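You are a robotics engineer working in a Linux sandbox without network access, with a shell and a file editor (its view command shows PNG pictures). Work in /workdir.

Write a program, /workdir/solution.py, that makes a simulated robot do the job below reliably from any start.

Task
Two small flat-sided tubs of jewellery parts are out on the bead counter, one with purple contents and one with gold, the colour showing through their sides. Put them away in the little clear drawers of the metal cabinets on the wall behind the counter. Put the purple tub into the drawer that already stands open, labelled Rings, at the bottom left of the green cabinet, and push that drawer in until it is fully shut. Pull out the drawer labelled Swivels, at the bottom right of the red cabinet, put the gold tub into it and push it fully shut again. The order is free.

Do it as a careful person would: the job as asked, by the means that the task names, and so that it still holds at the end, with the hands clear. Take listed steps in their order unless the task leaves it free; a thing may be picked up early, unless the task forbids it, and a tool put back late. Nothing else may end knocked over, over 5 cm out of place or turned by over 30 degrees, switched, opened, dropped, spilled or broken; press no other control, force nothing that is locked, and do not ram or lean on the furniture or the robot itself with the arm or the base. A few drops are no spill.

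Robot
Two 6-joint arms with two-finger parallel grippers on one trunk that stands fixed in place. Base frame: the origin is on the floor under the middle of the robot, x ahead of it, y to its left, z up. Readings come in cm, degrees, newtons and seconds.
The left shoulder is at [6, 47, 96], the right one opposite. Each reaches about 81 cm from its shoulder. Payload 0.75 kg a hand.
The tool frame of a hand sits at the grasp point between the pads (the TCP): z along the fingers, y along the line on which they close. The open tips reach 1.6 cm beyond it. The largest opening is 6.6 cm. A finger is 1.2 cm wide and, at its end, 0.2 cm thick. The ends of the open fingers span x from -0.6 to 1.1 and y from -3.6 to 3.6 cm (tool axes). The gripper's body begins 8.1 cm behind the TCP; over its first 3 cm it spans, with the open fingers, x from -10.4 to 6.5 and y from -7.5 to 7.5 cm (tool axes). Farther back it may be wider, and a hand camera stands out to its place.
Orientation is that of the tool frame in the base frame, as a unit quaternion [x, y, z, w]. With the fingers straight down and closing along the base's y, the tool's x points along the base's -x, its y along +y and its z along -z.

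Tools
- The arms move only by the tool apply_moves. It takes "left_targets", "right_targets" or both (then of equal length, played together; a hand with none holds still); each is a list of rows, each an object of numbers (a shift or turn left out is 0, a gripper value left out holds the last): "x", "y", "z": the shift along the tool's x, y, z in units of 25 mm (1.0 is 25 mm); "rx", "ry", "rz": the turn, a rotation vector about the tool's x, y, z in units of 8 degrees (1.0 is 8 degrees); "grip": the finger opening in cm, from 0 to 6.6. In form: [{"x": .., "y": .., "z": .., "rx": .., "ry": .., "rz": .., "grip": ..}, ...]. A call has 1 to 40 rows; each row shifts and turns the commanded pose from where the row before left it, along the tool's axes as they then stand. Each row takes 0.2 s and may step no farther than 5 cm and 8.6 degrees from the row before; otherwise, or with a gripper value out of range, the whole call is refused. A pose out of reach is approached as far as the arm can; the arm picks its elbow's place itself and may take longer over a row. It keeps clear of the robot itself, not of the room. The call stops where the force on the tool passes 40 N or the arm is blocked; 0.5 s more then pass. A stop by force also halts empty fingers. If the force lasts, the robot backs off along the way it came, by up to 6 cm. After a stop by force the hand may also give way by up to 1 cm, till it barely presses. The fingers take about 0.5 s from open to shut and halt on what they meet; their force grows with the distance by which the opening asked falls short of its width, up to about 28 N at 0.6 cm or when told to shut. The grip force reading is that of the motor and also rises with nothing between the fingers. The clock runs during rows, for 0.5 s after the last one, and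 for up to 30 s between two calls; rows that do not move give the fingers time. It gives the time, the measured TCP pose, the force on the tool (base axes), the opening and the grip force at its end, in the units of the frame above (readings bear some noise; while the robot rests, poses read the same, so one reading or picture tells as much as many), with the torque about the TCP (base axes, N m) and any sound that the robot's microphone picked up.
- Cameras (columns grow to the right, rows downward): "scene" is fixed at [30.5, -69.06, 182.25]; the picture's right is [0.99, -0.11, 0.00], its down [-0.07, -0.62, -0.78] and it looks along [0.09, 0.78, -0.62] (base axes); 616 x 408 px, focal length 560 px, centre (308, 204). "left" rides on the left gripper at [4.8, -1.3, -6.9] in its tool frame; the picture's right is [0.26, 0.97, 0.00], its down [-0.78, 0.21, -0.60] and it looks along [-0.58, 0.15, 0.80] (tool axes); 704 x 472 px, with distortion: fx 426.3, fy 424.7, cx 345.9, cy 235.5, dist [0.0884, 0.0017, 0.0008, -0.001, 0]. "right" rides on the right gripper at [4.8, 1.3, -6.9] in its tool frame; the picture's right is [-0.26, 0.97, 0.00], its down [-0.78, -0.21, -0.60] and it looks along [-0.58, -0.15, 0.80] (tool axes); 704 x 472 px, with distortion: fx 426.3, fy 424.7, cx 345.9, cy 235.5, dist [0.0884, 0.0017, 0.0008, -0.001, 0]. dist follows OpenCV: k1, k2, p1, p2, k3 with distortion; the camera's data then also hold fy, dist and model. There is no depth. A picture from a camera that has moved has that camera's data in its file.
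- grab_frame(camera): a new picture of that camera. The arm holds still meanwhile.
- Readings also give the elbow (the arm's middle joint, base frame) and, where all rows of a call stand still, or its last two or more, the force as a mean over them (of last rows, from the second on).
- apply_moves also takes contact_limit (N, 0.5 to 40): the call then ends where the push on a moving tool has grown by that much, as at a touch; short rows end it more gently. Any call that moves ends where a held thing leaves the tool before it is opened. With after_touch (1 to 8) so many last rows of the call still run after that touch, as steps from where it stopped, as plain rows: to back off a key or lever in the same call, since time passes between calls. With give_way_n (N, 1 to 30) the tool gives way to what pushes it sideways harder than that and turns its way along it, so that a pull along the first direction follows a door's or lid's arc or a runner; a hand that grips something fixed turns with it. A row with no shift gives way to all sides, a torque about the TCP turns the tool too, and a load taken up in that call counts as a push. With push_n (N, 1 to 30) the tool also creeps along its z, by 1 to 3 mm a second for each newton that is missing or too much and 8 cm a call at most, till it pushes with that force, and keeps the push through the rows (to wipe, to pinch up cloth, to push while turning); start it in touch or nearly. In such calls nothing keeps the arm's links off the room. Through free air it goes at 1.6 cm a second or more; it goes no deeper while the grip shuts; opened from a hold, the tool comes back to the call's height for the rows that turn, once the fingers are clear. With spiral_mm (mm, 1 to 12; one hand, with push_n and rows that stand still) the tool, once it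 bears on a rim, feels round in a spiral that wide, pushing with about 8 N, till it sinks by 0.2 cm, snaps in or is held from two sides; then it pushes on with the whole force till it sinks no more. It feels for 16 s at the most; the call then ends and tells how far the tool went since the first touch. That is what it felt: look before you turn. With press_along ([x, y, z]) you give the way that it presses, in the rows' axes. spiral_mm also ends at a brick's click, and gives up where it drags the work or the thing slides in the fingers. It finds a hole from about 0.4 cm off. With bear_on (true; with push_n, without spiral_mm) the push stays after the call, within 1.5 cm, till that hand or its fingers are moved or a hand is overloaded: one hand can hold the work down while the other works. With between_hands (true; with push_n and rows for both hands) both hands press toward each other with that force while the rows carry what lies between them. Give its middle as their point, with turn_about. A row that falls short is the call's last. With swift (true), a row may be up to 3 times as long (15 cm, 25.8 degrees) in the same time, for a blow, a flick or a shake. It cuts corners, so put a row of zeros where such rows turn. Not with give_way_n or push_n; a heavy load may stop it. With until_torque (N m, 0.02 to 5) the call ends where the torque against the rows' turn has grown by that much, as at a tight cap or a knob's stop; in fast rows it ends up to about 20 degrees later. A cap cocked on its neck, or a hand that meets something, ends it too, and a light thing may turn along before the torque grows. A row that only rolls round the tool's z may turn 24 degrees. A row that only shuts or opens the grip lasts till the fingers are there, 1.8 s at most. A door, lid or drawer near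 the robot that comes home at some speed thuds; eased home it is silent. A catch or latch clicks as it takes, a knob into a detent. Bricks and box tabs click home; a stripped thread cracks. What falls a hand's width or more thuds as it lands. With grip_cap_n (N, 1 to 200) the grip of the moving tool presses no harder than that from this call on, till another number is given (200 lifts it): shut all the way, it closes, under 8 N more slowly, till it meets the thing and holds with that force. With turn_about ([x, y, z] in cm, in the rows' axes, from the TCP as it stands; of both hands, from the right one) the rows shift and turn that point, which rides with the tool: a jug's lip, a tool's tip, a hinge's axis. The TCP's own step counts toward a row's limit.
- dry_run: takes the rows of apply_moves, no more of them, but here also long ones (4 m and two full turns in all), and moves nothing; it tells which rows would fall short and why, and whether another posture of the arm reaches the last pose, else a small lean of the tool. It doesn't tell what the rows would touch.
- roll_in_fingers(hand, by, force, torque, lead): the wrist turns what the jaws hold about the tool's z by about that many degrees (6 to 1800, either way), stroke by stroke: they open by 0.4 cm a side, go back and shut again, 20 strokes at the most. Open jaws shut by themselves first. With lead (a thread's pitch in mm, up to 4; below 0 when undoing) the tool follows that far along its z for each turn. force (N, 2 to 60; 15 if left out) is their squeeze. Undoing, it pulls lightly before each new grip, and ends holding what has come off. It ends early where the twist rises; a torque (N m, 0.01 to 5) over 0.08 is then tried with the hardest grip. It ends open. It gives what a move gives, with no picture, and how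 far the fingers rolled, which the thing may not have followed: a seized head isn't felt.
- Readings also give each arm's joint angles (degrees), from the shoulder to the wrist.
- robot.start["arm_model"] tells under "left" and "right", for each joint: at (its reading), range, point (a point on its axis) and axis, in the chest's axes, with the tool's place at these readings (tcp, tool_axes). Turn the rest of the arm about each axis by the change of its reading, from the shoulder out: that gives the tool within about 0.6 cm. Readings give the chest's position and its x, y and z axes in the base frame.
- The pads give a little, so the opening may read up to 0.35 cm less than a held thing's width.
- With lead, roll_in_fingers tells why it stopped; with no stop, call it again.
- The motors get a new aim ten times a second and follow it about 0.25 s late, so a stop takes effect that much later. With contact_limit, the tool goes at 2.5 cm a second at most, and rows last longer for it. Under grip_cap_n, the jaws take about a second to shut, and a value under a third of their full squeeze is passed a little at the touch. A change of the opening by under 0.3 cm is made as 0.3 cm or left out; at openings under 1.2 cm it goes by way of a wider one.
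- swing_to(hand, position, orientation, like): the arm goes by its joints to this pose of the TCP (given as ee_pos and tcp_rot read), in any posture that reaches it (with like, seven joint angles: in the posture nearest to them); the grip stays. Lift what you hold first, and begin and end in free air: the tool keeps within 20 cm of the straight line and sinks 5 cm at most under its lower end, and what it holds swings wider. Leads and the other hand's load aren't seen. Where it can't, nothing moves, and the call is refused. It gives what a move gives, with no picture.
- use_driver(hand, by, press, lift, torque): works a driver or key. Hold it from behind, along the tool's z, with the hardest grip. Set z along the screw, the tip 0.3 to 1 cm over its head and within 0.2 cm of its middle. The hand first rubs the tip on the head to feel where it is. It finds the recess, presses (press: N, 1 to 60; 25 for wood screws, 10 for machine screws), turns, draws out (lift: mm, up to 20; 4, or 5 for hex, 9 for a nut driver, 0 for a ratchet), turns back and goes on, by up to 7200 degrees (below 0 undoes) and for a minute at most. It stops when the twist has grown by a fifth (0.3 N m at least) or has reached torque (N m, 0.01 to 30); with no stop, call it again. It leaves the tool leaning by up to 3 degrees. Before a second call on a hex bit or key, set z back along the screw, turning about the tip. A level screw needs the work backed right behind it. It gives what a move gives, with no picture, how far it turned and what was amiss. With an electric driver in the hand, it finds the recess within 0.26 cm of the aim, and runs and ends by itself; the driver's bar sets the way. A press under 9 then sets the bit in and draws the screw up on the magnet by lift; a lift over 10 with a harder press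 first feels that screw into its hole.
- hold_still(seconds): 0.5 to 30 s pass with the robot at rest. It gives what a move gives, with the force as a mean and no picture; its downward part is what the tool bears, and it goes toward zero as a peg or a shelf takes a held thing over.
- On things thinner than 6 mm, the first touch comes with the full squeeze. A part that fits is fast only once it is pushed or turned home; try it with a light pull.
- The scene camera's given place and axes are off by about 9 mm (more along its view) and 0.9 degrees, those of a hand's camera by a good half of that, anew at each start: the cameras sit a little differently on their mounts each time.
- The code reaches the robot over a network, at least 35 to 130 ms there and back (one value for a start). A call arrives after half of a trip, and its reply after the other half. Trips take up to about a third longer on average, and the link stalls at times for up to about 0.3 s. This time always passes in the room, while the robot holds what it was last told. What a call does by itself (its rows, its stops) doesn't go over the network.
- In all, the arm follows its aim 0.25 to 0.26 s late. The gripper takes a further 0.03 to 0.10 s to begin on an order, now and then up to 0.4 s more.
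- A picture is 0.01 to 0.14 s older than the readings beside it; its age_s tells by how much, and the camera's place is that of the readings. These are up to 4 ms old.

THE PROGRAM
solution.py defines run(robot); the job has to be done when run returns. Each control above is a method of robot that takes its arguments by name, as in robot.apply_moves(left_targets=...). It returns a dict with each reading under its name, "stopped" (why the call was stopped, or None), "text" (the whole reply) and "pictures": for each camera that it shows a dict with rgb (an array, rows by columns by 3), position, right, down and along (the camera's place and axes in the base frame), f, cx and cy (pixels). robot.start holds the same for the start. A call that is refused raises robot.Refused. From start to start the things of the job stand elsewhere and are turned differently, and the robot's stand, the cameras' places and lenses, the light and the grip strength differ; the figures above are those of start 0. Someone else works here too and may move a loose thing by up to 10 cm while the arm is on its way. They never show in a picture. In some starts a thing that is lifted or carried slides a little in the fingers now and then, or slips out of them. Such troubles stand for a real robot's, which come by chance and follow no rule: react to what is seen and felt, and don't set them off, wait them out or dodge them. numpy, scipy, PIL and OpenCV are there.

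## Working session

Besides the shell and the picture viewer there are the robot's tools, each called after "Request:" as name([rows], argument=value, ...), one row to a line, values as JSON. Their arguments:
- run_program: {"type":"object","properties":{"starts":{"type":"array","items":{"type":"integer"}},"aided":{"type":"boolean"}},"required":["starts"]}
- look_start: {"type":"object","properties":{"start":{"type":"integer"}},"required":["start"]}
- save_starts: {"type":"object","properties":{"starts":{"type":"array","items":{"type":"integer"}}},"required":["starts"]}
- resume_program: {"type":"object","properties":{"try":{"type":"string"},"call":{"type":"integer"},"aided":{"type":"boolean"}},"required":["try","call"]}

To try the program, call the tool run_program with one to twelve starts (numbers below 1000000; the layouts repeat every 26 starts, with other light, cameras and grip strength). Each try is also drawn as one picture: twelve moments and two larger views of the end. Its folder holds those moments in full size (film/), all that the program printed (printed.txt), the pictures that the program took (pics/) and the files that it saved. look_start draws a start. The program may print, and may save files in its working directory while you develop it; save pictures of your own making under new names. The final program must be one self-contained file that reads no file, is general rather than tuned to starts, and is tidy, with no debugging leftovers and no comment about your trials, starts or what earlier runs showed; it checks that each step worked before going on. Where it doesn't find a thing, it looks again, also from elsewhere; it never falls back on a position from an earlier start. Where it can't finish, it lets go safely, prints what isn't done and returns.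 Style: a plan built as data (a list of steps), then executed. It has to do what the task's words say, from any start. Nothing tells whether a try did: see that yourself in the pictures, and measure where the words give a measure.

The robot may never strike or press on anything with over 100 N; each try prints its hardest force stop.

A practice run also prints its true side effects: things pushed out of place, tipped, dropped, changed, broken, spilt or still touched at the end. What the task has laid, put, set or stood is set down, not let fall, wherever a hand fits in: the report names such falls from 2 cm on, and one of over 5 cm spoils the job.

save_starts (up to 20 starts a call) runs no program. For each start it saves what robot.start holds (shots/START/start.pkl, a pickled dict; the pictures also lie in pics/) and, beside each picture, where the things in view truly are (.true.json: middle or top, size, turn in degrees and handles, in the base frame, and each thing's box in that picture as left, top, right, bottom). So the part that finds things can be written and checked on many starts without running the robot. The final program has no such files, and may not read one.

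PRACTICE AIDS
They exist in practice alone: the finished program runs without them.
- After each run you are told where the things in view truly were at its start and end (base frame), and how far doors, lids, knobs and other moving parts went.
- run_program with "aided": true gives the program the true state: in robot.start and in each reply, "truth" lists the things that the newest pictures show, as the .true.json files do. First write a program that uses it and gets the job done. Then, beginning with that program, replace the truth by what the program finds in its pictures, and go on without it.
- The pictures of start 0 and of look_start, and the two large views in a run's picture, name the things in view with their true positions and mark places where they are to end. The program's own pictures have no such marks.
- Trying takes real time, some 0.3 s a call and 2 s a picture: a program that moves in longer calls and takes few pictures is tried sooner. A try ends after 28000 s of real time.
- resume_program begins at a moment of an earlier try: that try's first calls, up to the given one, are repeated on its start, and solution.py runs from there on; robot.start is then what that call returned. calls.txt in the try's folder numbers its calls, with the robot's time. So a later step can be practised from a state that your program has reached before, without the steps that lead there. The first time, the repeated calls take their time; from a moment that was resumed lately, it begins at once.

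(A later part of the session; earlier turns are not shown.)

Request:
run_program(starts=[15,23,25,27,29,30,31,32,34,35,36,37], aided=true)

```text
start 15: the program ran to its end; ended at 201 s after 99 calls; force stops 0; side effects: none; picture: runs/019_start15/film.png
truly, at the start (base frame, cm): rings tub middle [30.9, 16.0, 87.4], turned -180.0 degrees; rings drawer middle [61.4, 12.2, 100.4], slid to 11.5 (shut 0.0, open 11.5); swivels drawer middle [72.9, 26.2, 100.4], slid to 0.0 (shut 0.0, open 11.5); swivels tub middle [30.6, 26.3, 87.4], turned 116.0 degrees; kettle lid middle [41.1, -18.5, 107.5], turned to -0.0 degrees (shut 0.0, open 82.0); kettle middle [41.0, -21.3, 97.4], turned -90.0 degrees; portion cup middle [36.0, 40.6, 89.3], turned 0.0 degrees; kettle base middle [41.0, -18.2, 87.1], turned -90.0 degrees; portion cup middle [36.0, 49.6, 89.3], turned 0.0 degrees; coins tub middle [70.1, -28.8, 106.9], turned -92.0 degrees
truly, at the end (base frame, cm): rings tub middle [70.3, 12.2, 100.3], turned 95.0 degrees; rings drawer middle [72.9, 12.2, 100.4], slid to -0.0 (shut 0.0, open 11.5); swivels drawer middle [72.9, 26.2, 100.4], slid to -0.0 (shut 0.0, open 11.5); swivels tub middle [71.2, 26.2, 100.3], turned 91.0 degrees; swivels compartment top [71.1, 26.2, 98.8], turned -90.0 degrees; kettle lid middle [41.1, -18.5, 107.5], turned to -0.0 degrees (shut 0.0, open 82.0); portion cup middle [36.0, 49.6, 89.3], turned 0.0 degrees; portion cup middle [36.0, 40.6, 89.3], turned 0.0 degrees; kettle middle [41.0, -21.3, 97.4], turned -90.0 degrees; sequin spoon middle [36.0, 59.6, 86.7], turned 0.0 degrees; tubes drawer middle [72.9, 50.8, 120.2], slid to -0.0 (shut 0.0, open 11.5); discs drawer middle [72.9, 42.6, 120.2],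 slid to 0.0 (shut 0.0, open 11.5); staples drawer middle [72.9, 50.8, 126.8], slid to 0.0 (shut 0.0, open 11.5); nibs drawer middle [72.9, 42.6, 126.8], slid to 0.0 (shut 0.0, open 11.5); chains drawer middle [72.9, 50.8, 113.6], slid to -0.0 (shut 0.0, open 11.5); cords drawer middle [72.9, 42.6, 113.6], slid to -0.0 (shut 0.0, open 11.5)
truly, parts that move: rings drawer slides from 0 (shut) to 115 (open) mm: 115 at the start, -0 to 115 on the way, -0 at the end; swivels drawer slides from 0 (shut) to 115 (open) mm: 0 at the start, 0 to 115 on the way, -0 at the end; kettle lid turns from 0 (shut) to 82 (open) degrees: -0 at the start, -0 to -0 on the way, -0 at the end; snow drawer slides from 0 (shut) to 115 (open) mm: -0 at the start, -0 to -0 on the way, -0 at the end; wax drawer slides from 0 (shut) to 115 (open) mm: 0 at the start, 0 to 0 on the way, 0 at the end; crowns drawer slides from 0 (shut) to 115 (open) mm: 0 at the start, 0 to 0 on the way, 0 at the end; suns drawer slides from 0 (shut) to 115 (open) mm: 0 at the start, 0 to 0 on the way, 0 at the end; labels drawer slides from 0 (shut) to 115 (open) mm: 0 at the start, 0 to 0 on the way, 0 at the end
Both tubs are put away and both drawers are shut.

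start 23: the program ran to its end; ended at 346 s after 152 calls; force stops 0; side effects: none; picture: runs/019_start23/film.png
truly, at the start (base frame, cm): rings tub middle [38.8, -0.6, 87.4], turned -8.0 degrees; rings compartment top [59.6, 2.2, 98.8], turned -90.0 degrees; rings drawer middle [61.4, 2.2, 100.4], slid to 11.5 (shut 0.0, open 11.5); swivels drawer middle [72.9, 16.2, 100.4], slid to 0.0 (shut 0.0, open 11.5); swivels tub middle [38.4, 8.1, 87.4], turned -93.0 degrees; kettle lid middle [41.1, -28.5, 107.5], turned to -0.0 degrees (shut 0.0, open 82.0); kettle middle [41.0, -31.3, 97.4], turned -90.0 degrees; kettle switch middle [31.3, -33.7, 89.8], turned to 0.0 degrees (shut 0.0, open 14.0); portion cup middle [44.1, 34.0, 89.3], turned 0.0 degrees; sequin spoon middle [44.1, 44.0, 86.7], turned 0.0 degrees; sequin bowl middle [46.1, 58.0, 88.8], turned 0.0 degrees; kettle base middle [41.0, -28.2, 87.1], turned -90.0 degrees; spare jar cap middle [38.0, 76.0, 94.1], turned -90.0 degrees; portion cup middle [44.1, 25.0, 89.3], turned 0.0 degrees; spare jar middle [38.0, 76.0, 90.2], turned -90.0 degrees; chains tub middle [70.1, 40.8, 113.5], turned -92.0 degrees
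truly, at the end (base frame, cm): rings tub middle [71.4, 1.7, 100.3], turned 81.0 degrees; rings drawer middle [72.9, 2.2, 100.4], slid to -0.0 (shut 0.0, open 11.5); swivels drawer middle [72.9, 16.2, 100.4], slid to -0.0 (shut 0.0, open 11.5); swivels tub middle [69.6, 16.4, 100.3], turned 89.0 degrees; kettle lid middle [41.1, -28.5, 107.5], turned to -0.0 degrees (shut 0.0, open 82.0); kettle middle [41.0, -31.3, 97.4], turned -90.0 degrees; kettle switch middle [31.3, -33.7, 89.8], turned to 0.0 degrees (shut 0.0, open 14.0); portion cup middle [44.1, 34.0, 89.3], turned 0.0 degrees; kettle base middle [41.0, -28.2, 87.1], turned -90.0 degrees; chains tub middle [70.1, 40.8, 113.5], turned -92.0 degrees; portion cup middle [44.1, 25.0, 89.3], turned 0.0 degrees; seals tub middle [70.1, -38.8, 113.5], turned -87.0 degrees; tubes drawer middle [72.9, 40.8, 120.2], slid to -0.0 (shut 0.0, open 11.5); nibs tub middle [70.1, 32.6, 126.7], turned -88.0 degrees; cords tub middle [70.1, 32.6, 113.5], turned -94.0 degrees; chains drawer middle [72.9, 40.8, 113.6], slid to -0.0 (shut 0.0, open 11.5)
truly, parts that move: rings drawer slides from 0 (shut) to 115 (open) mm: 115 at the start, -0 to 115 on the way, -0 at the end; swivels drawer slides from 0 (shut) to 115 (open) mm: 0 at the start, 0 to 112.6 on the way, -0 at the end; kettle lid turns from 0 (shut) to 82 (open) degrees: -0 at the start, -0 to -0 on the way, -0 at the end; kettle switch turns from 0 (shut) to 14 (open) degrees: 0 at the start, 0 to 0 on the way, 0 at the end; snow drawer slides from 0 (shut) to 115 (open) mm: -0 at the start, -0 to -0 on the way, -0 at the end; wax drawer slides from 0 (shut) to 115 (open) mm: 0 at the start, 0 to 0 on the way, 0 at the end; crowns drawer slides from 0 (shut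) to 115 (open) mm: 0 at the start, 0 to 0 on the way, 0 at the end; suns drawer slides from 0 (shut) to 115 (open) mm: 0 at the start, 0 to 0 on the way, 0 at the end
Trying to put the purple tub into the Rings drawer: the tub slipped out of the fingers.
Trying to put the purple tub into the Rings drawer: the tub slipped out of the fingers.
Both tubs are put away and both drawers are shut.

start 25: the program ran to its end; ended at 250 s after 125 calls; force stops 2, the hardest at 40 N; side effects: none; picture: runs/019_start25/film.png
truly, at the start (base frame, cm): rings tub middle [30.8, -4.5, 87.4], turned -76.0 degrees; rings compartment top [59.6, -2.8, 98.8], turned -90.0 degrees; rings drawer middle [61.4, -2.8, 100.4], slid to 11.5 (shut 0.0, open 11.5); swivels drawer middle [72.9, 11.2, 100.4], slid to 0.0 (shut 0.0, open 11.5); swivels tub middle [36.1, 17.6, 87.4], turned -88.0 degrees; swivels compartment top [71.1, 11.2, 98.8], turned -90.0 degrees; kettle lid middle [41.1, -33.5, 107.5], turned to -0.0 degrees (shut 0.0, open 82.0); kettle middle [41.0, -36.3, 97.4], turned -90.0 degrees; kettle switch middle [31.3, -38.7, 89.8], turned to 0.0 degrees (shut 0.0, open 14.0); spare jar cap middle [38.0, 71.0, 94.1], turned -90.0 degrees; sequin bowl middle [48.2, 53.0, 88.8], turned 0.0 degrees; kettle base middle [41.0, -33.2, 87.1], turned -90.0 degrees; sequin spoon middle [46.2, 39.0, 86.7], turned 0.0 degrees; portion cup middle [46.2, 29.0, 89.3], turned 0.0 degrees; spare jar middle [38.0, 71.0, 90.2], turned -90.0 degrees; seals tub middle [70.1, -43.8, 113.5], turned -87.0 degrees
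truly, at the end (base frame, cm): rings tub middle [70.9, -2.7, 100.3], turned -80.0 degrees; rings compartment top [71.1, -2.8, 98.8], turned -90.0 degrees; rings drawer middle [72.9, -2.8, 100.4], slid to -0.0 (shut 0.0, open 11.5); swivels drawer middle [72.9, 11.2, 100.4], slid to -0.0 (shut 0.0, open 11.5); swivels tub middle [70.5, 11.2, 100.3], turned -87.0 degrees; swivels compartment top [71.1, 11.2, 98.8], turned -90.0 degrees; kettle lid middle [41.1, -33.5, 107.5], turned to -0.0 degrees (shut 0.0, open 82.0); kettle middle [41.0, -36.3, 97.4], turned -90.0 degrees; kettle switch middle [31.3, -38.7, 89.8], turned to 0.0 degrees (shut 0.0, open 14.0); sequin bowl middle [48.2, 53.0, 88.8], turned 0.0 degrees; kettle base middle [41.0, -33.2, 87.1], turned -90.0 degrees; moons tub middle [70.1, 52.2, 120.1], turned -93.0 degrees; tacks tub middle [70.1, 44.0, 126.7], turned -92.0 degrees; washers tub middle [70.1, 52.2, 126.7], turned -91.0 degrees; fins tub middle [70.1, -43.8, 126.7], turned -92.0 degrees; lockets tub middle [70.1, 44.0, 113.5], turned -88.0 degrees
truly, parts that move: rings drawer slides from 0 (shut) to 115 (open) mm: 115 at the start, -0 to 115 on the way, -0 at the end; swivels drawer slides from 0 (shut) to 115 (open) mm: 0 at the start, 0 to 115 on the way, -0 at the end; kettle lid turns from 0 (shut) to 82 (open) degrees: -0 at the start, -0 to -0 on the way, -0 at the end; kettle switch turns from 0 (shut) to 14 (open) degrees: 0 at the start, 0 to 0 on the way, 0 at the end; snow drawer slides from 0 (shut) to 115 (open) mm: -0 at the start, -0 to -0 on the way, -0 at the end; wax drawer slides from 0 (shut) to 115 (open) mm: 0 at the start, 0 to 0 on the way, 0 at the end; crowns drawer slides from 0 (shut) to 115 (open) mm: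 0 at the start, 0 to 0 on the way, 0 at the end; suns drawer slides from 0 (shut) to 115 (open) mm: 0 at the start, 0 to 0 on the way, 0 at the end
Both tubs are put away and both drawers are shut.

start 27: the program ran to its end; ended at 228 s after 106 calls; force stops 1, the hardest at 40 N; side effects: none; picture: runs/019_start27/film.png
truly, at the start (base frame, cm): rings tub middle [32.5, -21.7, 87.4], turned 173.0 degrees; rings compartment top [59.6, -22.8, 98.8], turned -90.0 degrees; rings drawer middle [61.4, -22.8, 100.4], slid to 11.5 (shut 0.0, open 11.5); swivels drawer middle [72.9, -8.8, 100.4], slid to 0.0 (shut 0.0, open 11.5); swivels tub middle [28.0, -12.3, 87.4], turned -165.0 degrees; kettle lid middle [41.1, -53.5, 107.5], turned to -0.0 degrees (shut 0.0, open 82.0); spare jar cap middle [38.0, 51.0, 94.1], turned -90.0 degrees; kettle middle [41.0, -56.3, 97.4], turned -90.0 degrees; glass gravel jar cap middle [38.0, 63.0, 94.1], turned -90.0 degrees; spare jar middle [38.0, 51.0, 90.2], turned -90.0 degrees; kettle switch middle [31.3, -58.7, 89.8], turned to 0.0 degrees (shut 0.0, open 14.0); kettle base middle [41.0, -53.2, 87.1], turned -90.0 degrees; glass gravel jar middle [38.0, 63.0, 90.2], turned -90.0 degrees; sequin bowl middle [41.6, 33.0, 88.8], turned 0.0 degrees; measuring jug middle [51.5, 65.0, 93.2], turned 0.0 degrees; bead jar cap middle [38.0, 75.0, 94.1], turned -90.0 degrees
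truly, at the end (base frame, cm): rings tub middle [70.4, -22.9, 100.3], turned -82.0 degrees; rings compartment top [71.1, -22.8, 98.8], turned -90.0 degrees; rings drawer middle [72.9, -22.8, 100.4], slid to -0.0 (shut 0.0, open 11.5); swivels drawer middle [72.9, -8.8, 100.4], slid to -0.0 (shut 0.0, open 11.5); swivels tub middle [71.3, -8.9, 100.3], turned 90.0 degrees; swivels compartment top [71.1, -8.8, 98.8], turned -90.0 degrees; kettle lid middle [41.1, -53.5, 107.5], turned to -0.0 degrees (shut 0.0, open 82.0); spare jar cap middle [38.0, 51.0, 94.1], turned -90.0 degrees; glass gravel jar cap middle [38.0, 63.0, 94.1], turned -90.0 degrees; spare jar middle [38.0, 51.0, 90.2], turned -90.0 degrees; kettle middle [41.0, -56.3, 97.4], turned -90.0 degrees; glass gravel jar middle [38.0, 63.0, 90.2], turned -90.0 degrees; sequin bowl middle [41.6, 33.0, 88.8], turned 0.0 degrees; measuring jug middle [51.5, 65.0, 93.2], turned 0.0 degrees; kettle base middle [41.0, -53.2, 87.1], turned -90.0 degrees; bead jar cap middle [38.0, 75.0, 94.1], turned -90.0 degrees
truly, parts that move: rings drawer slides from 0 (shut) to 115 (open) mm: 115 at the start, -0 to 115 on the way, -0 at the end; swivels drawer slides from 0 (shut) to 115 (open) mm: 0 at the start, 0 to 115 on the way, -0 at the end; kettle lid turns from 0 (shut) to 82 (open) degrees: -0 at the start, -0 to -0 on the way, -0 at the end; kettle switch turns from 0 (shut) to 14 (open) degrees: 0 at the start, 0 to 0 on the way, 0 at the end; snow drawer slides from 0 (shut) to 115 (open) mm: -0 at the start, -0 to -0 on the way, -0 at the end; wax drawer slides from 0 (shut) to 115 (open) mm: 0 at the start, 0 to 0 on the way, 0 at the end; crowns drawer slides from 0 (shut) to 115 (open) mm: 0 at the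 start, 0 to 0 on the way, 0 at the end; suns drawer slides from 0 (shut) to 115 (open) mm: 0 at the start, 0 to 0 on the way, 0 at the end
Both tubs are put away and both drawers are shut.

start 29: the program ran to its end; ended at 192 s after 97 calls; force stops 1, the hardest at 40 N; side effects: none; picture: runs/019_start29/film.png
truly, at the start (base frame, cm): rings tub middle [40.9, -19.8, 87.4], turned 5.0 degrees; rings compartment top [59.6, -22.8, 98.8], turned -90.0 degrees; rings drawer middle [61.4, -22.8, 100.4], slid to 11.5 (shut 0.0, open 11.5); swivels drawer middle [72.9, -8.8, 100.4], slid to 0.0 (shut 0.0, open 11.5); swivels tub middle [32.5, -9.0, 87.4], turned -113.0 degrees; spare jar cap middle [38.0, 51.0, 94.1], turned -90.0 degrees; spare jar middle [38.0, 51.0, 90.2], turned -90.0 degrees; glass gravel jar cap middle [38.0, 63.0, 94.1], turned -90.0 degrees; sequin bowl middle [38.0, 38.8, 88.8], turned 0.0 degrees; kettle lid middle [41.1, -53.5, 107.5], turned to -0.0 degrees (shut 0.0, open 82.0); glass gravel jar middle [38.0, 63.0, 90.2], turned -90.0 degrees; measuring jug middle [51.5, 65.0, 93.2], turned 0.0 degrees; bead jar cap middle [38.0, 75.0, 94.1], turned -90.0 degrees; sequin spoon middle [36.0, 24.8, 86.7], turned 0.0 degrees; bead jar middle [38.0, 75.0, 90.2], turned -90.0 degrees; fish tub middle [70.1, -31.0, 120.1], turned -89.0 degrees
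truly, at the end (base frame, cm): rings tub middle [71.0, -22.9, 100.3], turned 91.0 degrees; rings drawer middle [72.9, -22.8, 100.4], slid to -0.0 (shut 0.0, open 11.5); swivels drawer middle [72.9, -8.8, 100.4], slid to -0.0 (shut 0.0, open 11.5); kettle lid middle [41.1, -53.5, 107.5], turned to -0.0 degrees (shut 0.0, open 82.0); spare jar cap middle [38.0, 51.0, 94.1], turned -90.0 degrees; spare jar middle [38.0, 51.0, 90.2], turned -90.0 degrees; glass gravel jar cap middle [38.0, 63.0, 94.1], turned -90.0 degrees; kettle middle [41.0, -56.3, 97.4], turned -90.0 degrees; sequin bowl middle [38.0, 38.8, 88.8], turned 0.0 degrees; glass gravel jar middle [38.0, 63.0, 90.2], turned -90.0 degrees; kettle base middle [41.0, -53.2, 87.1], turned -90.0 degrees; measuring jug middle [51.5, 65.0, 93.2], turned 0.0 degrees; bead jar cap middle [38.0, 75.0, 94.1], turned -90.0 degrees; sequin spoon middle [36.0, 24.8, 86.7], turned 0.0 degrees; arrows tub middle [70.1, -47.4, 113.5], turned -87.0 degrees; boats tub middle [70.1, -39.2, 120.1], turned -92.0 degrees
truly, parts that move: rings drawer slides from 0 (shut) to 115 (open) mm: 115 at the start, -0 to 115 on the way, -0 at the end; swivels drawer slides from 0 (shut) to 115 (open) mm: 0 at the start, 0 to 113.1 on the way, -0 at the end; kettle lid turns from 0 (shut) to 82 (open) degrees: -0 at the start, -0 to -0 on the way, -0 at the end; snow drawer slides from 0 (shut) to 115 (open) mm: -0 at the start, -0 to -0 on the way, -0 at the end; wax drawer slides from 0 (shut) to 115 (open) mm: 0 at the start, 0 to 0 on the way, 0 at the end; crowns drawer slides from 0 (shut) to 115 (open) mm: 0 at the start, 0 to 0 on the way, 0 at the end; suns drawer slides from 0 (shut) to 115 (open) mm: 0 at the start, 0 to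 0 on the way, 0 at the end; links drawer slides from 0 (shut) to 115 (open) mm: 0 at the start, 0 to 0 on the way, 0 at the end
Both tubs are put away and both drawers are shut.

start 30: the program ran to its end; ended at 217 s after 104 calls; force stops 1, the hardest at 40 N; side effects: none; picture: runs/019_start30/film.png
truly, at the start (base frame, cm): rings tub middle [28.2, 2.2, 87.4], turned -174.0 degrees; rings compartment top [59.6, -2.8, 98.8], turned -90.0 degrees; rings drawer middle [61.4, -2.8, 100.4], slid to 11.5 (shut 0.0, open 11.5); swivels drawer middle [72.9, 11.2, 100.4], slid to 0.0 (shut 0.0, open 11.5); swivels tub middle [38.0, 14.3, 87.4], turned 72.0 degrees; kettle lid middle [41.1, -33.5, 107.5], turned to -0.0 degrees (shut 0.0, open 82.0); kettle middle [41.0, -36.3, 97.4], turned -90.0 degrees; kettle switch middle [31.3, -38.7, 89.8], turned to 0.0 degrees (shut 0.0, open 14.0); sequin bowl middle [38.0, 57.4, 88.8], turned 0.0 degrees; sequin spoon middle [36.0, 43.4, 86.7], turned 0.0 degrees; portion cup middle [36.0, 33.4, 89.3], turned 0.0 degrees; spare jar cap middle [38.0, 71.0, 94.1], turned -90.0 degrees; kettle base middle [41.0, -33.2, 87.1], turned -90.0 degrees; portion cup middle [36.0, 24.4, 89.3], turned 0.0 degrees; spare jar middle [38.0, 71.0, 90.2], turned -90.0 degrees; glass gravel jar cap middle [38.0, 83.0, 94.1], turned -90.0 degrees
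truly, at the end (base frame, cm): rings tub middle [70.9, -2.3, 100.3], turned -81.0 degrees; rings drawer middle [72.9, -2.8, 100.4], slid to -0.0 (shut 0.0, open 11.5); swivels drawer middle [72.9, 11.2, 100.4], slid to -0.0 (shut 0.0, open 11.5); swivels tub middle [70.3, 11.2, 100.3], turned 91.0 degrees; kettle lid middle [41.1, -33.5, 107.5], turned to -0.0 degrees (shut 0.0, open 82.0); kettle middle [41.0, -36.3, 97.4], turned -90.0 degrees; kettle switch middle [31.3, -38.7, 89.8], turned to 0.0 degrees (shut 0.0, open 14.0); sequin bowl middle [38.0, 57.4, 88.8], turned 0.0 degrees; portion cup middle [36.0, 33.4, 89.3], turned 0.0 degrees; sequin spoon middle [36.0, 43.4, 86.7], turned 0.0 degrees; spare jar cap middle [38.0, 71.0, 94.1], turned -90.0 degrees; kettle base middle [41.0, -33.2, 87.1], turned -90.0 degrees; portion cup middle [36.0, 24.4, 89.3], turned 0.0 degrees; spare jar middle [38.0, 71.0, 90.2], turned -90.0 degrees; cubes drawer middle [72.9, 44.0, 120.2], slid to 0.0 (shut 0.0, open 11.5); moons drawer middle [72.9, 52.2, 120.2], slid to 0.0 (shut 0.0, open 11.5)
truly, parts that move: rings drawer slides from 0 (shut) to 115 (open) mm: 115 at the start, -0 to 115 on the way, -0 at the end; swivels drawer slides from 0 (shut) to 115 (open) mm: 0 at the start, 0 to 115 on the way, -0 at the end; kettle lid turns from 0 (shut) to 82 (open) degrees: -0 at the start, -0 to -0 on the way, -0 at the end; kettle switch turns from 0 (shut) to 14 (open) degrees: 0 at the start, 0 to 0 on the way, 0 at the end; snow drawer slides from 0 (shut) to 115 (open) mm: -0 at the start, -0 to -0 on the way, -0 at the end; wax drawer slides from 0 (shut) to 115 (open) mm: 0 at the start, 0 to 0 on the way, 0 at the end; crowns drawer slides from 0 (shut)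 to 115 (open) mm: 0 at the start, 0 to 0 on the way, 0 at the end; suns drawer slides from 0 (shut) to 115 (open) mm: 0 at the start, 0 to 0 on the way, 0 at the end
Both tubs are put away and both drawers are shut.

start 31: the program ran to its end; ended at 221 s after 100 calls; force stops 0; side effects: none; picture: runs/019_start31/film.png
truly, at the start (base frame, cm): rings tub middle [33.4, 15.2, 87.4], turned -124.0 degrees; rings compartment top [59.6, 12.2, 98.8], turned -90.0 degrees; rings drawer middle [61.4, 12.2, 100.4], slid to 11.5 (shut 0.0, open 11.5); swivels drawer middle [72.9, 26.2, 100.4], slid to 0.0 (shut 0.0, open 11.5); swivels tub middle [40.6, 26.1, 87.4], turned -91.0 degrees; kettle lid middle [41.1, -18.5, 107.5], turned to -0.0 degrees (shut 0.0, open 82.0); kettle middle [41.0, -21.3, 97.4], turned -90.0 degrees; portion cup middle [45.5, 35.0, 89.3], turned 0.0 degrees; portion cup middle [45.5, 44.0, 89.3], turned 0.0 degrees; kettle base middle [41.0, -18.2, 87.1], turned -90.0 degrees; drops drawer middle [72.9, 34.4, 120.2], slid to 0.0 (shut 0.0, open 11.5); bugles drawer middle [72.9, 26.2, 120.2], slid to -0.0 (shut 0.0, open 11.5); letters drawer middle [72.9, 34.4, 126.8], slid to 0.0 (shut 0.0, open 11.5); numbers drawer middle [72.9, 26.2, 126.8], slid to -0.0 (shut 0.0, open 11.5); cones tub middle [70.1, 26.2, 106.9], turned -89.0 degrees
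truly, at the end (base frame, cm): rings tub middle [70.6, 12.2, 100.3], turned -96.0 degrees; rings drawer middle [72.9, 12.2, 100.4], slid to -0.0 (shut 0.0, open 11.5); swivels drawer middle [72.9, 26.2, 100.4], slid to -0.0 (shut 0.0, open 11.5); swivels tub middle [70.4, 26.2, 100.3], turned 97.0 degrees; kettle lid middle [41.1, -18.5, 107.5], turned to -0.0 degrees (shut 0.0, open 82.0); portion cup middle [45.5, 44.0, 89.3], turned 0.0 degrees; kettle middle [41.0, -21.3, 97.4], turned -90.0 degrees; portion cup middle [45.5, 35.0, 89.3], turned 0.0 degrees; sequin spoon middle [45.5, 54.0, 86.7], turned 0.0 degrees; tubes drawer middle [72.9, 50.8, 120.2], slid to -0.0 (shut 0.0, open 11.5); discs drawer middle [72.9, 42.6, 120.2], slid to 0.0 (shut 0.0, open 11.5); staples drawer middle [72.9, 50.8, 126.8], slid to 0.0 (shut 0.0, open 11.5); nibs drawer middle [72.9, 42.6, 126.8], slid to 0.0 (shut 0.0, open 11.5); chains drawer middle [72.9, 50.8, 113.6], slid to -0.0 (shut 0.0, open 11.5); cords drawer middle [72.9, 42.6, 113.6], slid to -0.0 (shut 0.0, open 11.5); sequin bowl middle [47.5, 68.0, 88.8], turned 0.0 degrees
truly, parts that move: rings drawer slides from 0 (shut) to 115 (open) mm: 115 at the start, -0 to 115 on the way, -0 at the end; swivels drawer slides from 0 (shut) to 115 (open) mm: 0 at the start, 0 to 114.1 on the way, -0 at the end; kettle lid turns from 0 (shut) to 82 (open) degrees: -0 at the start, -0 to -0 on the way, -0 at the end; drops drawer slides from 0 (shut) to 115 (open) mm: 0 at the start, 0 to 0 on the way, 0 at the end; bugles drawer slides from 0 (shut) to 115 (open) mm: -0 at the start, -0 to -0 on the way, -0 at the end; letters drawer slides from 0 (shut) to 115 (open) mm: 0 at the start, 0 to 0 on the way, 0 at the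 end; numbers drawer slides from 0 (shut) to 115 (open) mm: -0 at the start, -0 to -0 on the way, -0 at the end; snow drawer slides from 0 (shut) to 115 (open) mm: -0 at the start, -0 to -0 on the way, -0 at the end
Both tubs are put away and both drawers are shut.

start 32: the program ran to its end; ended at 201 s after 104 calls; force stops 0; side effects: none; picture: runs/019_start32/film.png
truly, at the start (base frame, cm): rings tub middle [34.3, -35.3, 87.4], turned -162.0 degrees; rings compartment top [59.6, -32.8, 98.8], turned -90.0 degrees; rings drawer middle [61.4, -32.8, 100.4], slid to 11.5 (shut 0.0, open 11.5); swivels drawer middle [72.9, -18.8, 100.4], slid to 0.0 (shut 0.0, open 11.5); swivels tub middle [30.1, -19.5, 87.4], turned -180.0 degrees; spare jar cap middle [38.0, 41.0, 94.1], turned -90.0 degrees; glass gravel jar cap middle [38.0, 53.0, 94.1], turned -90.0 degrees; spare jar middle [38.0, 41.0, 90.2], turned -90.0 degrees; glass gravel jar middle [38.0, 53.0, 90.2], turned -90.0 degrees; bead jar cap middle [38.0, 65.0, 94.1], turned -90.0 degrees; measuring jug middle [51.5, 55.0, 93.2], turned 0.0 degrees; bead jar middle [38.0, 65.0, 90.2], turned -90.0 degrees; sequin bowl middle [38.0, 27.1, 88.8], turned 0.0 degrees; kettle lid middle [41.1, -63.5, 107.5], turned to -0.0 degrees (shut 0.0, open 82.0); suckers tub middle [70.1, -32.8, 126.7], turned -95.0 degrees; fish tub middle [70.1, -41.0, 120.1], turned -89.0 degrees
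truly, at the end (base frame, cm): rings tub middle [70.9, -32.7, 100.3], turned -89.0 degrees; rings drawer middle [72.9, -32.8, 100.4], slid to -0.0 (shut 0.0, open 11.5); swivels drawer middle [72.9, -18.8, 100.4], slid to -0.0 (shut 0.0, open 11.5); swivels tub middle [70.5, -19.0, 100.3], turned -85.0 degrees; kettle lid middle [41.1, -63.5, 107.5], turned to -0.0 degrees (shut 0.0, open 82.0); spare jar cap middle [38.0, 41.0, 94.1], turned -90.0 degrees; glass gravel jar cap middle [38.0, 53.0, 94.1], turned -90.0 degrees; spare jar middle [38.0, 41.0, 90.2], turned -90.0 degrees; glass gravel jar middle [38.0, 53.0, 90.2], turned -90.0 degrees; bead jar cap middle [38.0, 65.0, 94.1], turned -90.0 degrees; measuring jug middle [51.5, 55.0, 93.2], turned 0.0 degrees; bead jar middle [38.0, 65.0, 90.2], turned -90.0 degrees; kettle middle [41.0, -66.3, 97.4], turned -90.0 degrees; sequin bowl middle [38.0, 27.1, 88.8], turned 0.0 degrees; boats tub middle [70.1, -49.2, 120.1], turned -92.0 degrees; fish tub middle [70.1, -41.0, 120.1], turned -89.0 degrees
truly, parts that move: rings drawer slides from 0 (shut) to 115 (open) mm: 115 at the start, -0 to 115 on the way, -0 at the end; swivels drawer slides from 0 (shut) to 115 (open) mm: 0 at the start, 0 to 115 on the way, -0 at the end; kettle lid turns from 0 (shut) to 82 (open) degrees: -0 at the start, -0 to -0 on the way, -0 at the end; snow drawer slides from 0 (shut) to 115 (open) mm: -0 at the start, -0 to -0 on the way, -0 at the end; wax drawer slides from 0 (shut) to 115 (open) mm: 0 at the start, 0 to 0 on the way, 0 at the end; suns drawer slides from 0 (shut) to 115 (open) mm: 0 at the start, 0 to 0 on the way, 0 at the end; crowns drawer slides from 0 (shut) to 115 (open) mm: 0 at the start, 0 to 0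 on the way, 0 at the end; labels drawer slides from 0 (shut) to 115 (open) mm: 0 at the start, 0 to 0 on the way, 0 at the end
Both tubs are put away and both drawers are shut.

start 34: the program ran to its end; ended at 207 s after 100 calls; force stops 0; side effects: none; picture: runs/019_start34/film.png
truly, at the start (base frame, cm): rings tub middle [32.0, 14.2, 87.4], turned 178.0 degrees; rings compartment top [59.6, 17.2, 98.8], turned -90.0 degrees; rings drawer middle [61.4, 17.2, 100.4], slid to 11.5 (shut 0.0, open 11.5); swivels drawer middle [72.9, 31.2, 100.4], slid to 0.0 (shut 0.0, open 11.5); swivels tub middle [36.8, 24.7, 87.4], turned 34.0 degrees; kettle lid middle [41.1, -13.5, 107.5], turned to -0.0 degrees (shut 0.0, open 82.0); portion cup middle [39.3, 40.0, 89.3], turned 0.0 degrees; kettle switch middle [31.3, -18.7, 89.8], turned to 0.0 degrees (shut 0.0, open 14.0); kettle middle [41.0, -16.3, 97.4], turned -90.0 degrees; portion cup middle [39.3, 49.0, 89.3], turned 0.0 degrees; bugles drawer middle [72.9, 31.2, 120.2], slid to -0.0 (shut 0.0, open 11.5); numbers drawer middle [72.9, 31.2, 126.8], slid to -0.0 (shut 0.0, open 11.5); cones tub middle [70.1, 31.2, 106.9], turned -89.0 degrees; tabs drawer middle [72.9, 31.2, 113.6], slid to -0.0 (shut 0.0, open 11.5); drops drawer middle [72.9, 39.4, 120.2], slid to 0.0 (shut 0.0, open 11.5); axles drawer middle [72.9, 31.2, 133.4], slid to 0.0 (shut 0.0, open 11.5)
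truly, at the end (base frame, cm): rings tub middle [71.2, 17.2, 100.3], turned 90.0 degrees; rings drawer middle [72.9, 17.2, 100.4], slid to -0.0 (shut 0.0, open 11.5); swivels drawer middle [72.9, 31.2, 100.4], slid to -0.0 (shut 0.0, open 11.5); swivels tub middle [70.4, 30.9, 100.3], turned -83.0 degrees; swivels compartment top [71.1, 31.2, 98.8], turned -90.0 degrees; portion cup middle [39.3, 49.0, 89.3], turned 0.0 degrees; portion cup middle [39.3, 40.0, 89.3], turned 0.0 degrees; kettle lid middle [41.1, -13.5, 107.5], turned to -0.0 degrees (shut 0.0, open 82.0); sequin spoon middle [39.3, 59.0, 86.7], turned 0.0 degrees; kettle switch middle [31.3, -18.7, 89.8], turned to 0.0 degrees (shut 0.0, open 14.0); kettle middle [41.0, -16.3, 97.4], turned -90.0 degrees; discs drawer middle [72.9, 47.6, 120.2], slid to 0.0 (shut 0.0, open 11.5); nibs drawer middle [72.9, 47.6, 126.8], slid to 0.0 (shut 0.0, open 11.5); cords drawer middle [72.9, 47.6, 113.6], slid to -0.0 (shut 0.0, open 11.5); drops drawer middle [72.9, 39.4, 120.2], slid to 0.0 (shut 0.0, open 11.5); tubes drawer middle [72.9, 55.8, 120.2], slid to -0.0 (shut 0.0, open 11.5)
truly, parts that move: rings drawer slides from 0 (shut) to 115 (open) mm: 115 at the start, -0 to 115 on the way, -0 at the end; swivels drawer slides from 0 (shut) to 115 (open) mm: 0 at the start, 0 to 115 on the way, -0 at the end; kettle lid turns from 0 (shut) to 82 (open) degrees: -0 at the start, -0 to -0 on the way, -0 at the end; kettle switch turns from 0 (shut) to 14 (open) degrees: 0 at the start, 0 to 0 on the way, 0 at the end; bugles drawer slides from 0 (shut) to 115 (open) mm: -0 at the start, -0 to -0 on the way, -0 at the end; numbers drawer slides from 0 (shut) to 115 (open) mm: -0 at the start, -0 to -0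 on the way, -0 at the end; tabs drawer slides from 0 (shut) to 115 (open) mm: -0 at the start, -0 to -0 on the way, -0 at the end; drops drawer slides from 0 (shut) to 115 (open) mm: 0 at the start, 0 to 0 on the way, 0 at the end
Both tubs are put away and both drawers are shut.

start 35: the program ran to its end; ended at 225 s after 123 calls; force stops 1, the hardest at 40 N; side effects: none; picture: runs/019_start35/film.png
truly, at the start (base frame, cm): rings tub middle [41.2, -3.5, 87.4], turned -92.0 degrees; rings compartment top [59.6, 2.2, 98.8], turned -90.0 degrees; rings drawer middle [61.4, 2.2, 100.4], slid to 11.5 (shut 0.0, open 11.5); swivels drawer middle [72.9, 16.2, 100.4], slid to 0.0 (shut 0.0, open 11.5); swivels tub middle [32.9, 10.1, 87.4], turned 137.0 degrees; kettle lid middle [41.1, -28.5, 107.5], turned to -0.0 degrees (shut 0.0, open 82.0); kettle middle [41.0, -31.3, 97.4], turned -90.0 degrees; kettle switch middle [31.3, -33.7, 89.8], turned to 0.0 degrees (shut 0.0, open 14.0); portion cup middle [41.8, 34.0, 89.3], turned 0.0 degrees; sequin spoon middle [41.8, 44.0, 86.7], turned 0.0 degrees; sequin bowl middle [43.8, 58.0, 88.8], turned 0.0 degrees; kettle base middle [41.0, -28.2, 87.1], turned -90.0 degrees; portion cup middle [41.8, 25.0, 89.3], turned 0.0 degrees; spare jar cap middle [38.0, 76.0, 94.1], turned -90.0 degrees; spare jar middle [38.0, 76.0, 90.2], turned -90.0 degrees; chains tub middle [70.1, 40.8, 113.5], turned -92.0 degrees
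truly, at the end (base frame, cm): rings tub middle [70.9, 1.6, 100.3], turned -84.0 degrees; rings drawer middle [72.9, 2.2, 100.4], slid to -0.0 (shut 0.0, open 11.5); swivels drawer middle [72.9, 16.2, 100.4], slid to -0.0 (shut 0.0, open 11.5); swivels tub middle [70.5, 16.1, 100.3], turned 88.0 degrees; kettle lid middle [41.1, -28.5, 107.5], turned to -0.0 degrees (shut 0.0, open 82.0); kettle middle [41.0, -31.3, 97.4], turned -90.0 degrees; kettle switch middle [31.3, -33.7, 89.8], turned to 0.0 degrees (shut 0.0, open 14.0); kettle base middle [41.0, -28.2, 87.1], turned -90.0 degrees; tubes tub middle [70.1, 40.8, 120.1], turned -91.0 degrees; chains tub middle [70.1, 40.8, 113.5], turned -92.0 degrees; portion cup middle [41.8, 25.0, 89.3], turned 0.0 degrees; nibs tub middle [70.1, 32.6, 126.7], turned -88.0 degrees; tubes drawer middle [72.9, 40.8, 120.2], slid to -0.0 (shut 0.0, open 11.5); cords tub middle [70.1, 32.6, 113.5], turned -94.0 degrees; seals tub middle [70.1, -38.8, 113.5], turned -87.0 degrees; chains drawer middle [72.9, 40.8, 113.6], slid to -0.0 (shut 0.0, open 11.5)
truly, parts that move: rings drawer slides from 0 (shut) to 115 (open) mm: 115 at the start, -0 to 115 on the way, -0 at the end; swivels drawer slides from 0 (shut) to 115 (open) mm: 0 at the start, 0 to 114.2 on the way, -0 at the end; kettle lid turns from 0 (shut) to 82 (open) degrees: -0 at the start, -0 to -0 on the way, -0 at the end; kettle switch turns from 0 (shut) to 14 (open) degrees: 0 at the start, 0 to 0 on the way, 0 at the end; snow drawer slides from 0 (shut) to 115 (open) mm: -0 at the start, -0 to -0 on the way, -0 at the end; wax drawer slides from 0 (shut) to 115 (open) mm: 0 at the start, 0 to 0 on the way, 0 at the end; crowns drawer slides from 0 (shut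) to 115 (open) mm: 0 at the start, 0 to 0 on the way, 0 at the end; suns drawer slides from 0 (shut) to 115 (open) mm: 0 at the start, 0 to 0 on the way, 0 at the end
Both tubs are put away and both drawers are shut.

start 36: the program ran to its end; ended at 206 s after 106 calls; force stops 0; side effects: none; picture: runs/019_start36/film.png
truly, at the start (base frame, cm): rings tub middle [29.7, -1.1, 87.4], turned -70.0 degrees; rings compartment top [59.6, 2.2, 98.8], turned -90.0 degrees; rings drawer middle [61.4, 2.2, 100.4], slid to 11.5 (shut 0.0, open 11.5); swivels drawer middle [72.9, 16.2, 100.4], slid to 0.0 (shut 0.0, open 11.5); swivels tub middle [26.9, 16.8, 87.4], turned -74.0 degrees; kettle lid middle [41.1, -28.5, 107.5], turned to -0.0 degrees (shut 0.0, open 82.0); kettle middle [41.0, -31.3, 97.4], turned -90.0 degrees; kettle switch middle [31.3, -33.7, 89.8], turned to 0.0 degrees (shut 0.0, open 14.0); sequin bowl middle [38.0, 54.7, 88.8], turned 0.0 degrees; sequin spoon middle [36.0, 40.7, 86.7], turned 0.0 degrees; portion cup middle [36.0, 30.7, 89.3], turned 0.0 degrees; kettle base middle [41.0, -28.2, 87.1], turned -90.0 degrees; spare jar cap middle [38.0, 76.0, 94.1], turned -90.0 degrees; portion cup middle [36.0, 21.7, 89.3], turned 0.0 degrees; spare jar middle [38.0, 76.0, 90.2], turned -90.0 degrees; seals tub middle [70.1, -38.8, 113.5], turned -87.0 degrees
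truly, at the end (base frame, cm): rings tub middle [70.0, 1.6, 100.3], turned -90.0 degrees; rings drawer middle [72.9, 2.2, 100.4], slid to -0.0 (shut 0.0, open 11.5); swivels drawer middle [72.9, 16.2, 100.4], slid to -0.0 (shut 0.0, open 11.5); swivels tub middle [69.8, 16.3, 100.3], turned -91.0 degrees; kettle lid middle [41.1, -28.5, 107.5], turned to -0.0 degrees (shut 0.0, open 82.0); kettle middle [41.0, -31.3, 97.4], turned -90.0 degrees; kettle switch middle [31.3, -33.7, 89.8], turned to 0.0 degrees (shut 0.0, open 14.0); kettle base middle [41.0, -28.2, 87.1], turned -90.0 degrees; portion cup middle [36.0, 30.7, 89.3], turned 0.0 degrees; nibs tub middle [70.1, 32.6, 126.7], turned -88.0 degrees; seals tub middle [70.1, -38.8, 113.5], turned -87.0 degrees; cords tub middle [70.1, 32.6, 113.5], turned -94.0 degrees; portion cup middle [36.0, 21.7, 89.3], turned 0.0 degrees; chains drawer middle [72.9, 40.8, 113.6], slid to -0.0 (shut 0.0, open 11.5); coins tub middle [70.1, -38.8, 106.9], turned -92.0 degrees; rhinestones tub middle [70.1, 32.6, 106.9], turned -92.0 degrees
truly, parts that move: rings drawer slides from 0 (shut) to 115 (open) mm: 115 at the start, -0 to 115 on the way, -0 at the end; swivels drawer slides from 0 (shut) to 115 (open) mm: 0 at the start, 0 to 113.4 on the way, -0 at the end; kettle lid turns from 0 (shut) to 82 (open) degrees: -0 at the start, -0 to -0 on the way, -0 at the end; kettle switch turns from 0 (shut) to 14 (open) degrees: 0 at the start, 0 to 0 on the way, 0 at the end; snow drawer slides from 0 (shut) to 115 (open) mm: -0 at the start, -0 to -0 on the way, -0 at the end; wax drawer slides from 0 (shut) to 115 (open) mm: 0 at the start, 0 to 0 on the way, 0 at the end; suns drawer slides from 0 (shut) to 115 (open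) mm: 0 at the start, 0 to 0 on the way, 0 at the end; crowns drawer slides from 0 (shut) to 115 (open) mm: 0 at the start, 0 to 0 on the way, 0 at the end
Both tubs are put away and both drawers are shut.

start 37: the program ran to its end; ended at 207 s after 101 calls; force stops 1, the hardest at 40 N; side effects: none; picture: runs/019_start37/film.png
truly, at the start (base frame, cm): rings tub middle [30.4, -16.0, 87.4], turned 86.0 degrees; rings compartment top [59.6, -22.8, 98.8], turned -90.0 degrees; rings drawer middle [61.4, -22.8, 100.4], slid to 11.5 (shut 0.0, open 11.5); swivels drawer middle [72.9, -8.8, 100.4], slid to 0.0 (shut 0.0, open 11.5); swivels tub middle [27.8, -8.0, 87.4], turned 162.0 degrees; swivels compartment top [71.1, -8.8, 98.8], turned -90.0 degrees; kettle lid middle [41.1, -53.5, 107.5], turned to -0.0 degrees (shut 0.0, open 82.0); spare jar cap middle [38.0, 51.0, 94.1], turned -90.0 degrees; kettle middle [41.0, -56.3, 97.4], turned -90.0 degrees; spare jar middle [38.0, 51.0, 90.2], turned -90.0 degrees; glass gravel jar cap middle [38.0, 63.0, 94.1], turned -90.0 degrees; kettle switch middle [31.3, -58.7, 89.8], turned to 0.0 degrees (shut 0.0, open 14.0); kettle base middle [41.0, -53.2, 87.1], turned -90.0 degrees; glass gravel jar middle [38.0, 63.0, 90.2], turned -90.0 degrees; measuring jug middle [51.5, 65.0, 93.2], turned 0.0 degrees; bead jar cap middle [38.0, 75.0, 94.1], turned -90.0 degrees
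truly, at the end (base frame, cm): rings tub middle [70.9, -22.5, 100.3], turned 99.0 degrees; rings compartment top [71.1, -22.8, 98.8], turned -90.0 degrees; rings drawer middle [72.9, -22.8, 100.4], slid to -0.0 (shut 0.0, open 11.5); swivels drawer middle [72.9, -8.8, 100.4], slid to -0.0 (shut 0.0, open 11.5); swivels tub middle [70.7, -8.8, 100.3], turned -87.0 degrees; swivels compartment top [71.1, -8.8, 98.8], turned -90.0 degrees; kettle lid middle [41.1, -53.5, 107.5], turned to -0.0 degrees (shut 0.0, open 82.0); spare jar cap middle [38.0, 51.0, 94.1], turned -90.0 degrees; spare jar middle [38.0, 51.0, 90.2], turned -90.0 degrees; glass gravel jar cap middle [38.0, 63.0, 94.1], turned -90.0 degrees; kettle middle [41.0, -56.3, 97.4], turned -90.0 degrees; glass gravel jar middle [38.0, 63.0, 90.2], turned -90.0 degrees; kettle base middle [41.0, -53.2, 87.1], turned -90.0 degrees; measuring jug middle [51.5, 65.0, 93.2], turned 0.0 degrees; bead jar cap middle [38.0, 75.0, 94.1], turned -90.0 degrees; sequin bowl middle [50.3, 33.0, 88.8], turned 0.0 degrees
truly, parts that move: rings drawer slides from 0 (shut) to 115 (open) mm: 115 at the start, -0 to 115 on the way, -0 at the end; swivels drawer slides from 0 (shut) to 115 (open) mm: 0 at the start, 0 to 115 on the way, -0 at the end; kettle lid turns from 0 (shut) to 82 (open) degrees: -0 at the start, -0 to -0 on the way, -0 at the end; kettle switch turns from 0 (shut) to 14 (open) degrees: 0 at the start, 0 to 0 on the way, 0 at the end; snow drawer slides from 0 (shut) to 115 (open) mm: -0 at the start, -0 to -0 on the way, -0 at the end; wax drawer slides from 0 (shut) to 115 (open) mm: 0 at the start, 0 to 0 on the way, 0 at the end; crowns drawer slides from 0 (shut) to 115 (open) mm: 0 at the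 start, 0 to 0 on the way, 0 at the end; suns drawer slides from 0 (shut) to 115 (open) mm: 0 at the start, 0 to 0 on the way, 0 at the end
Both tubs are put away and both drawers are shut.
```

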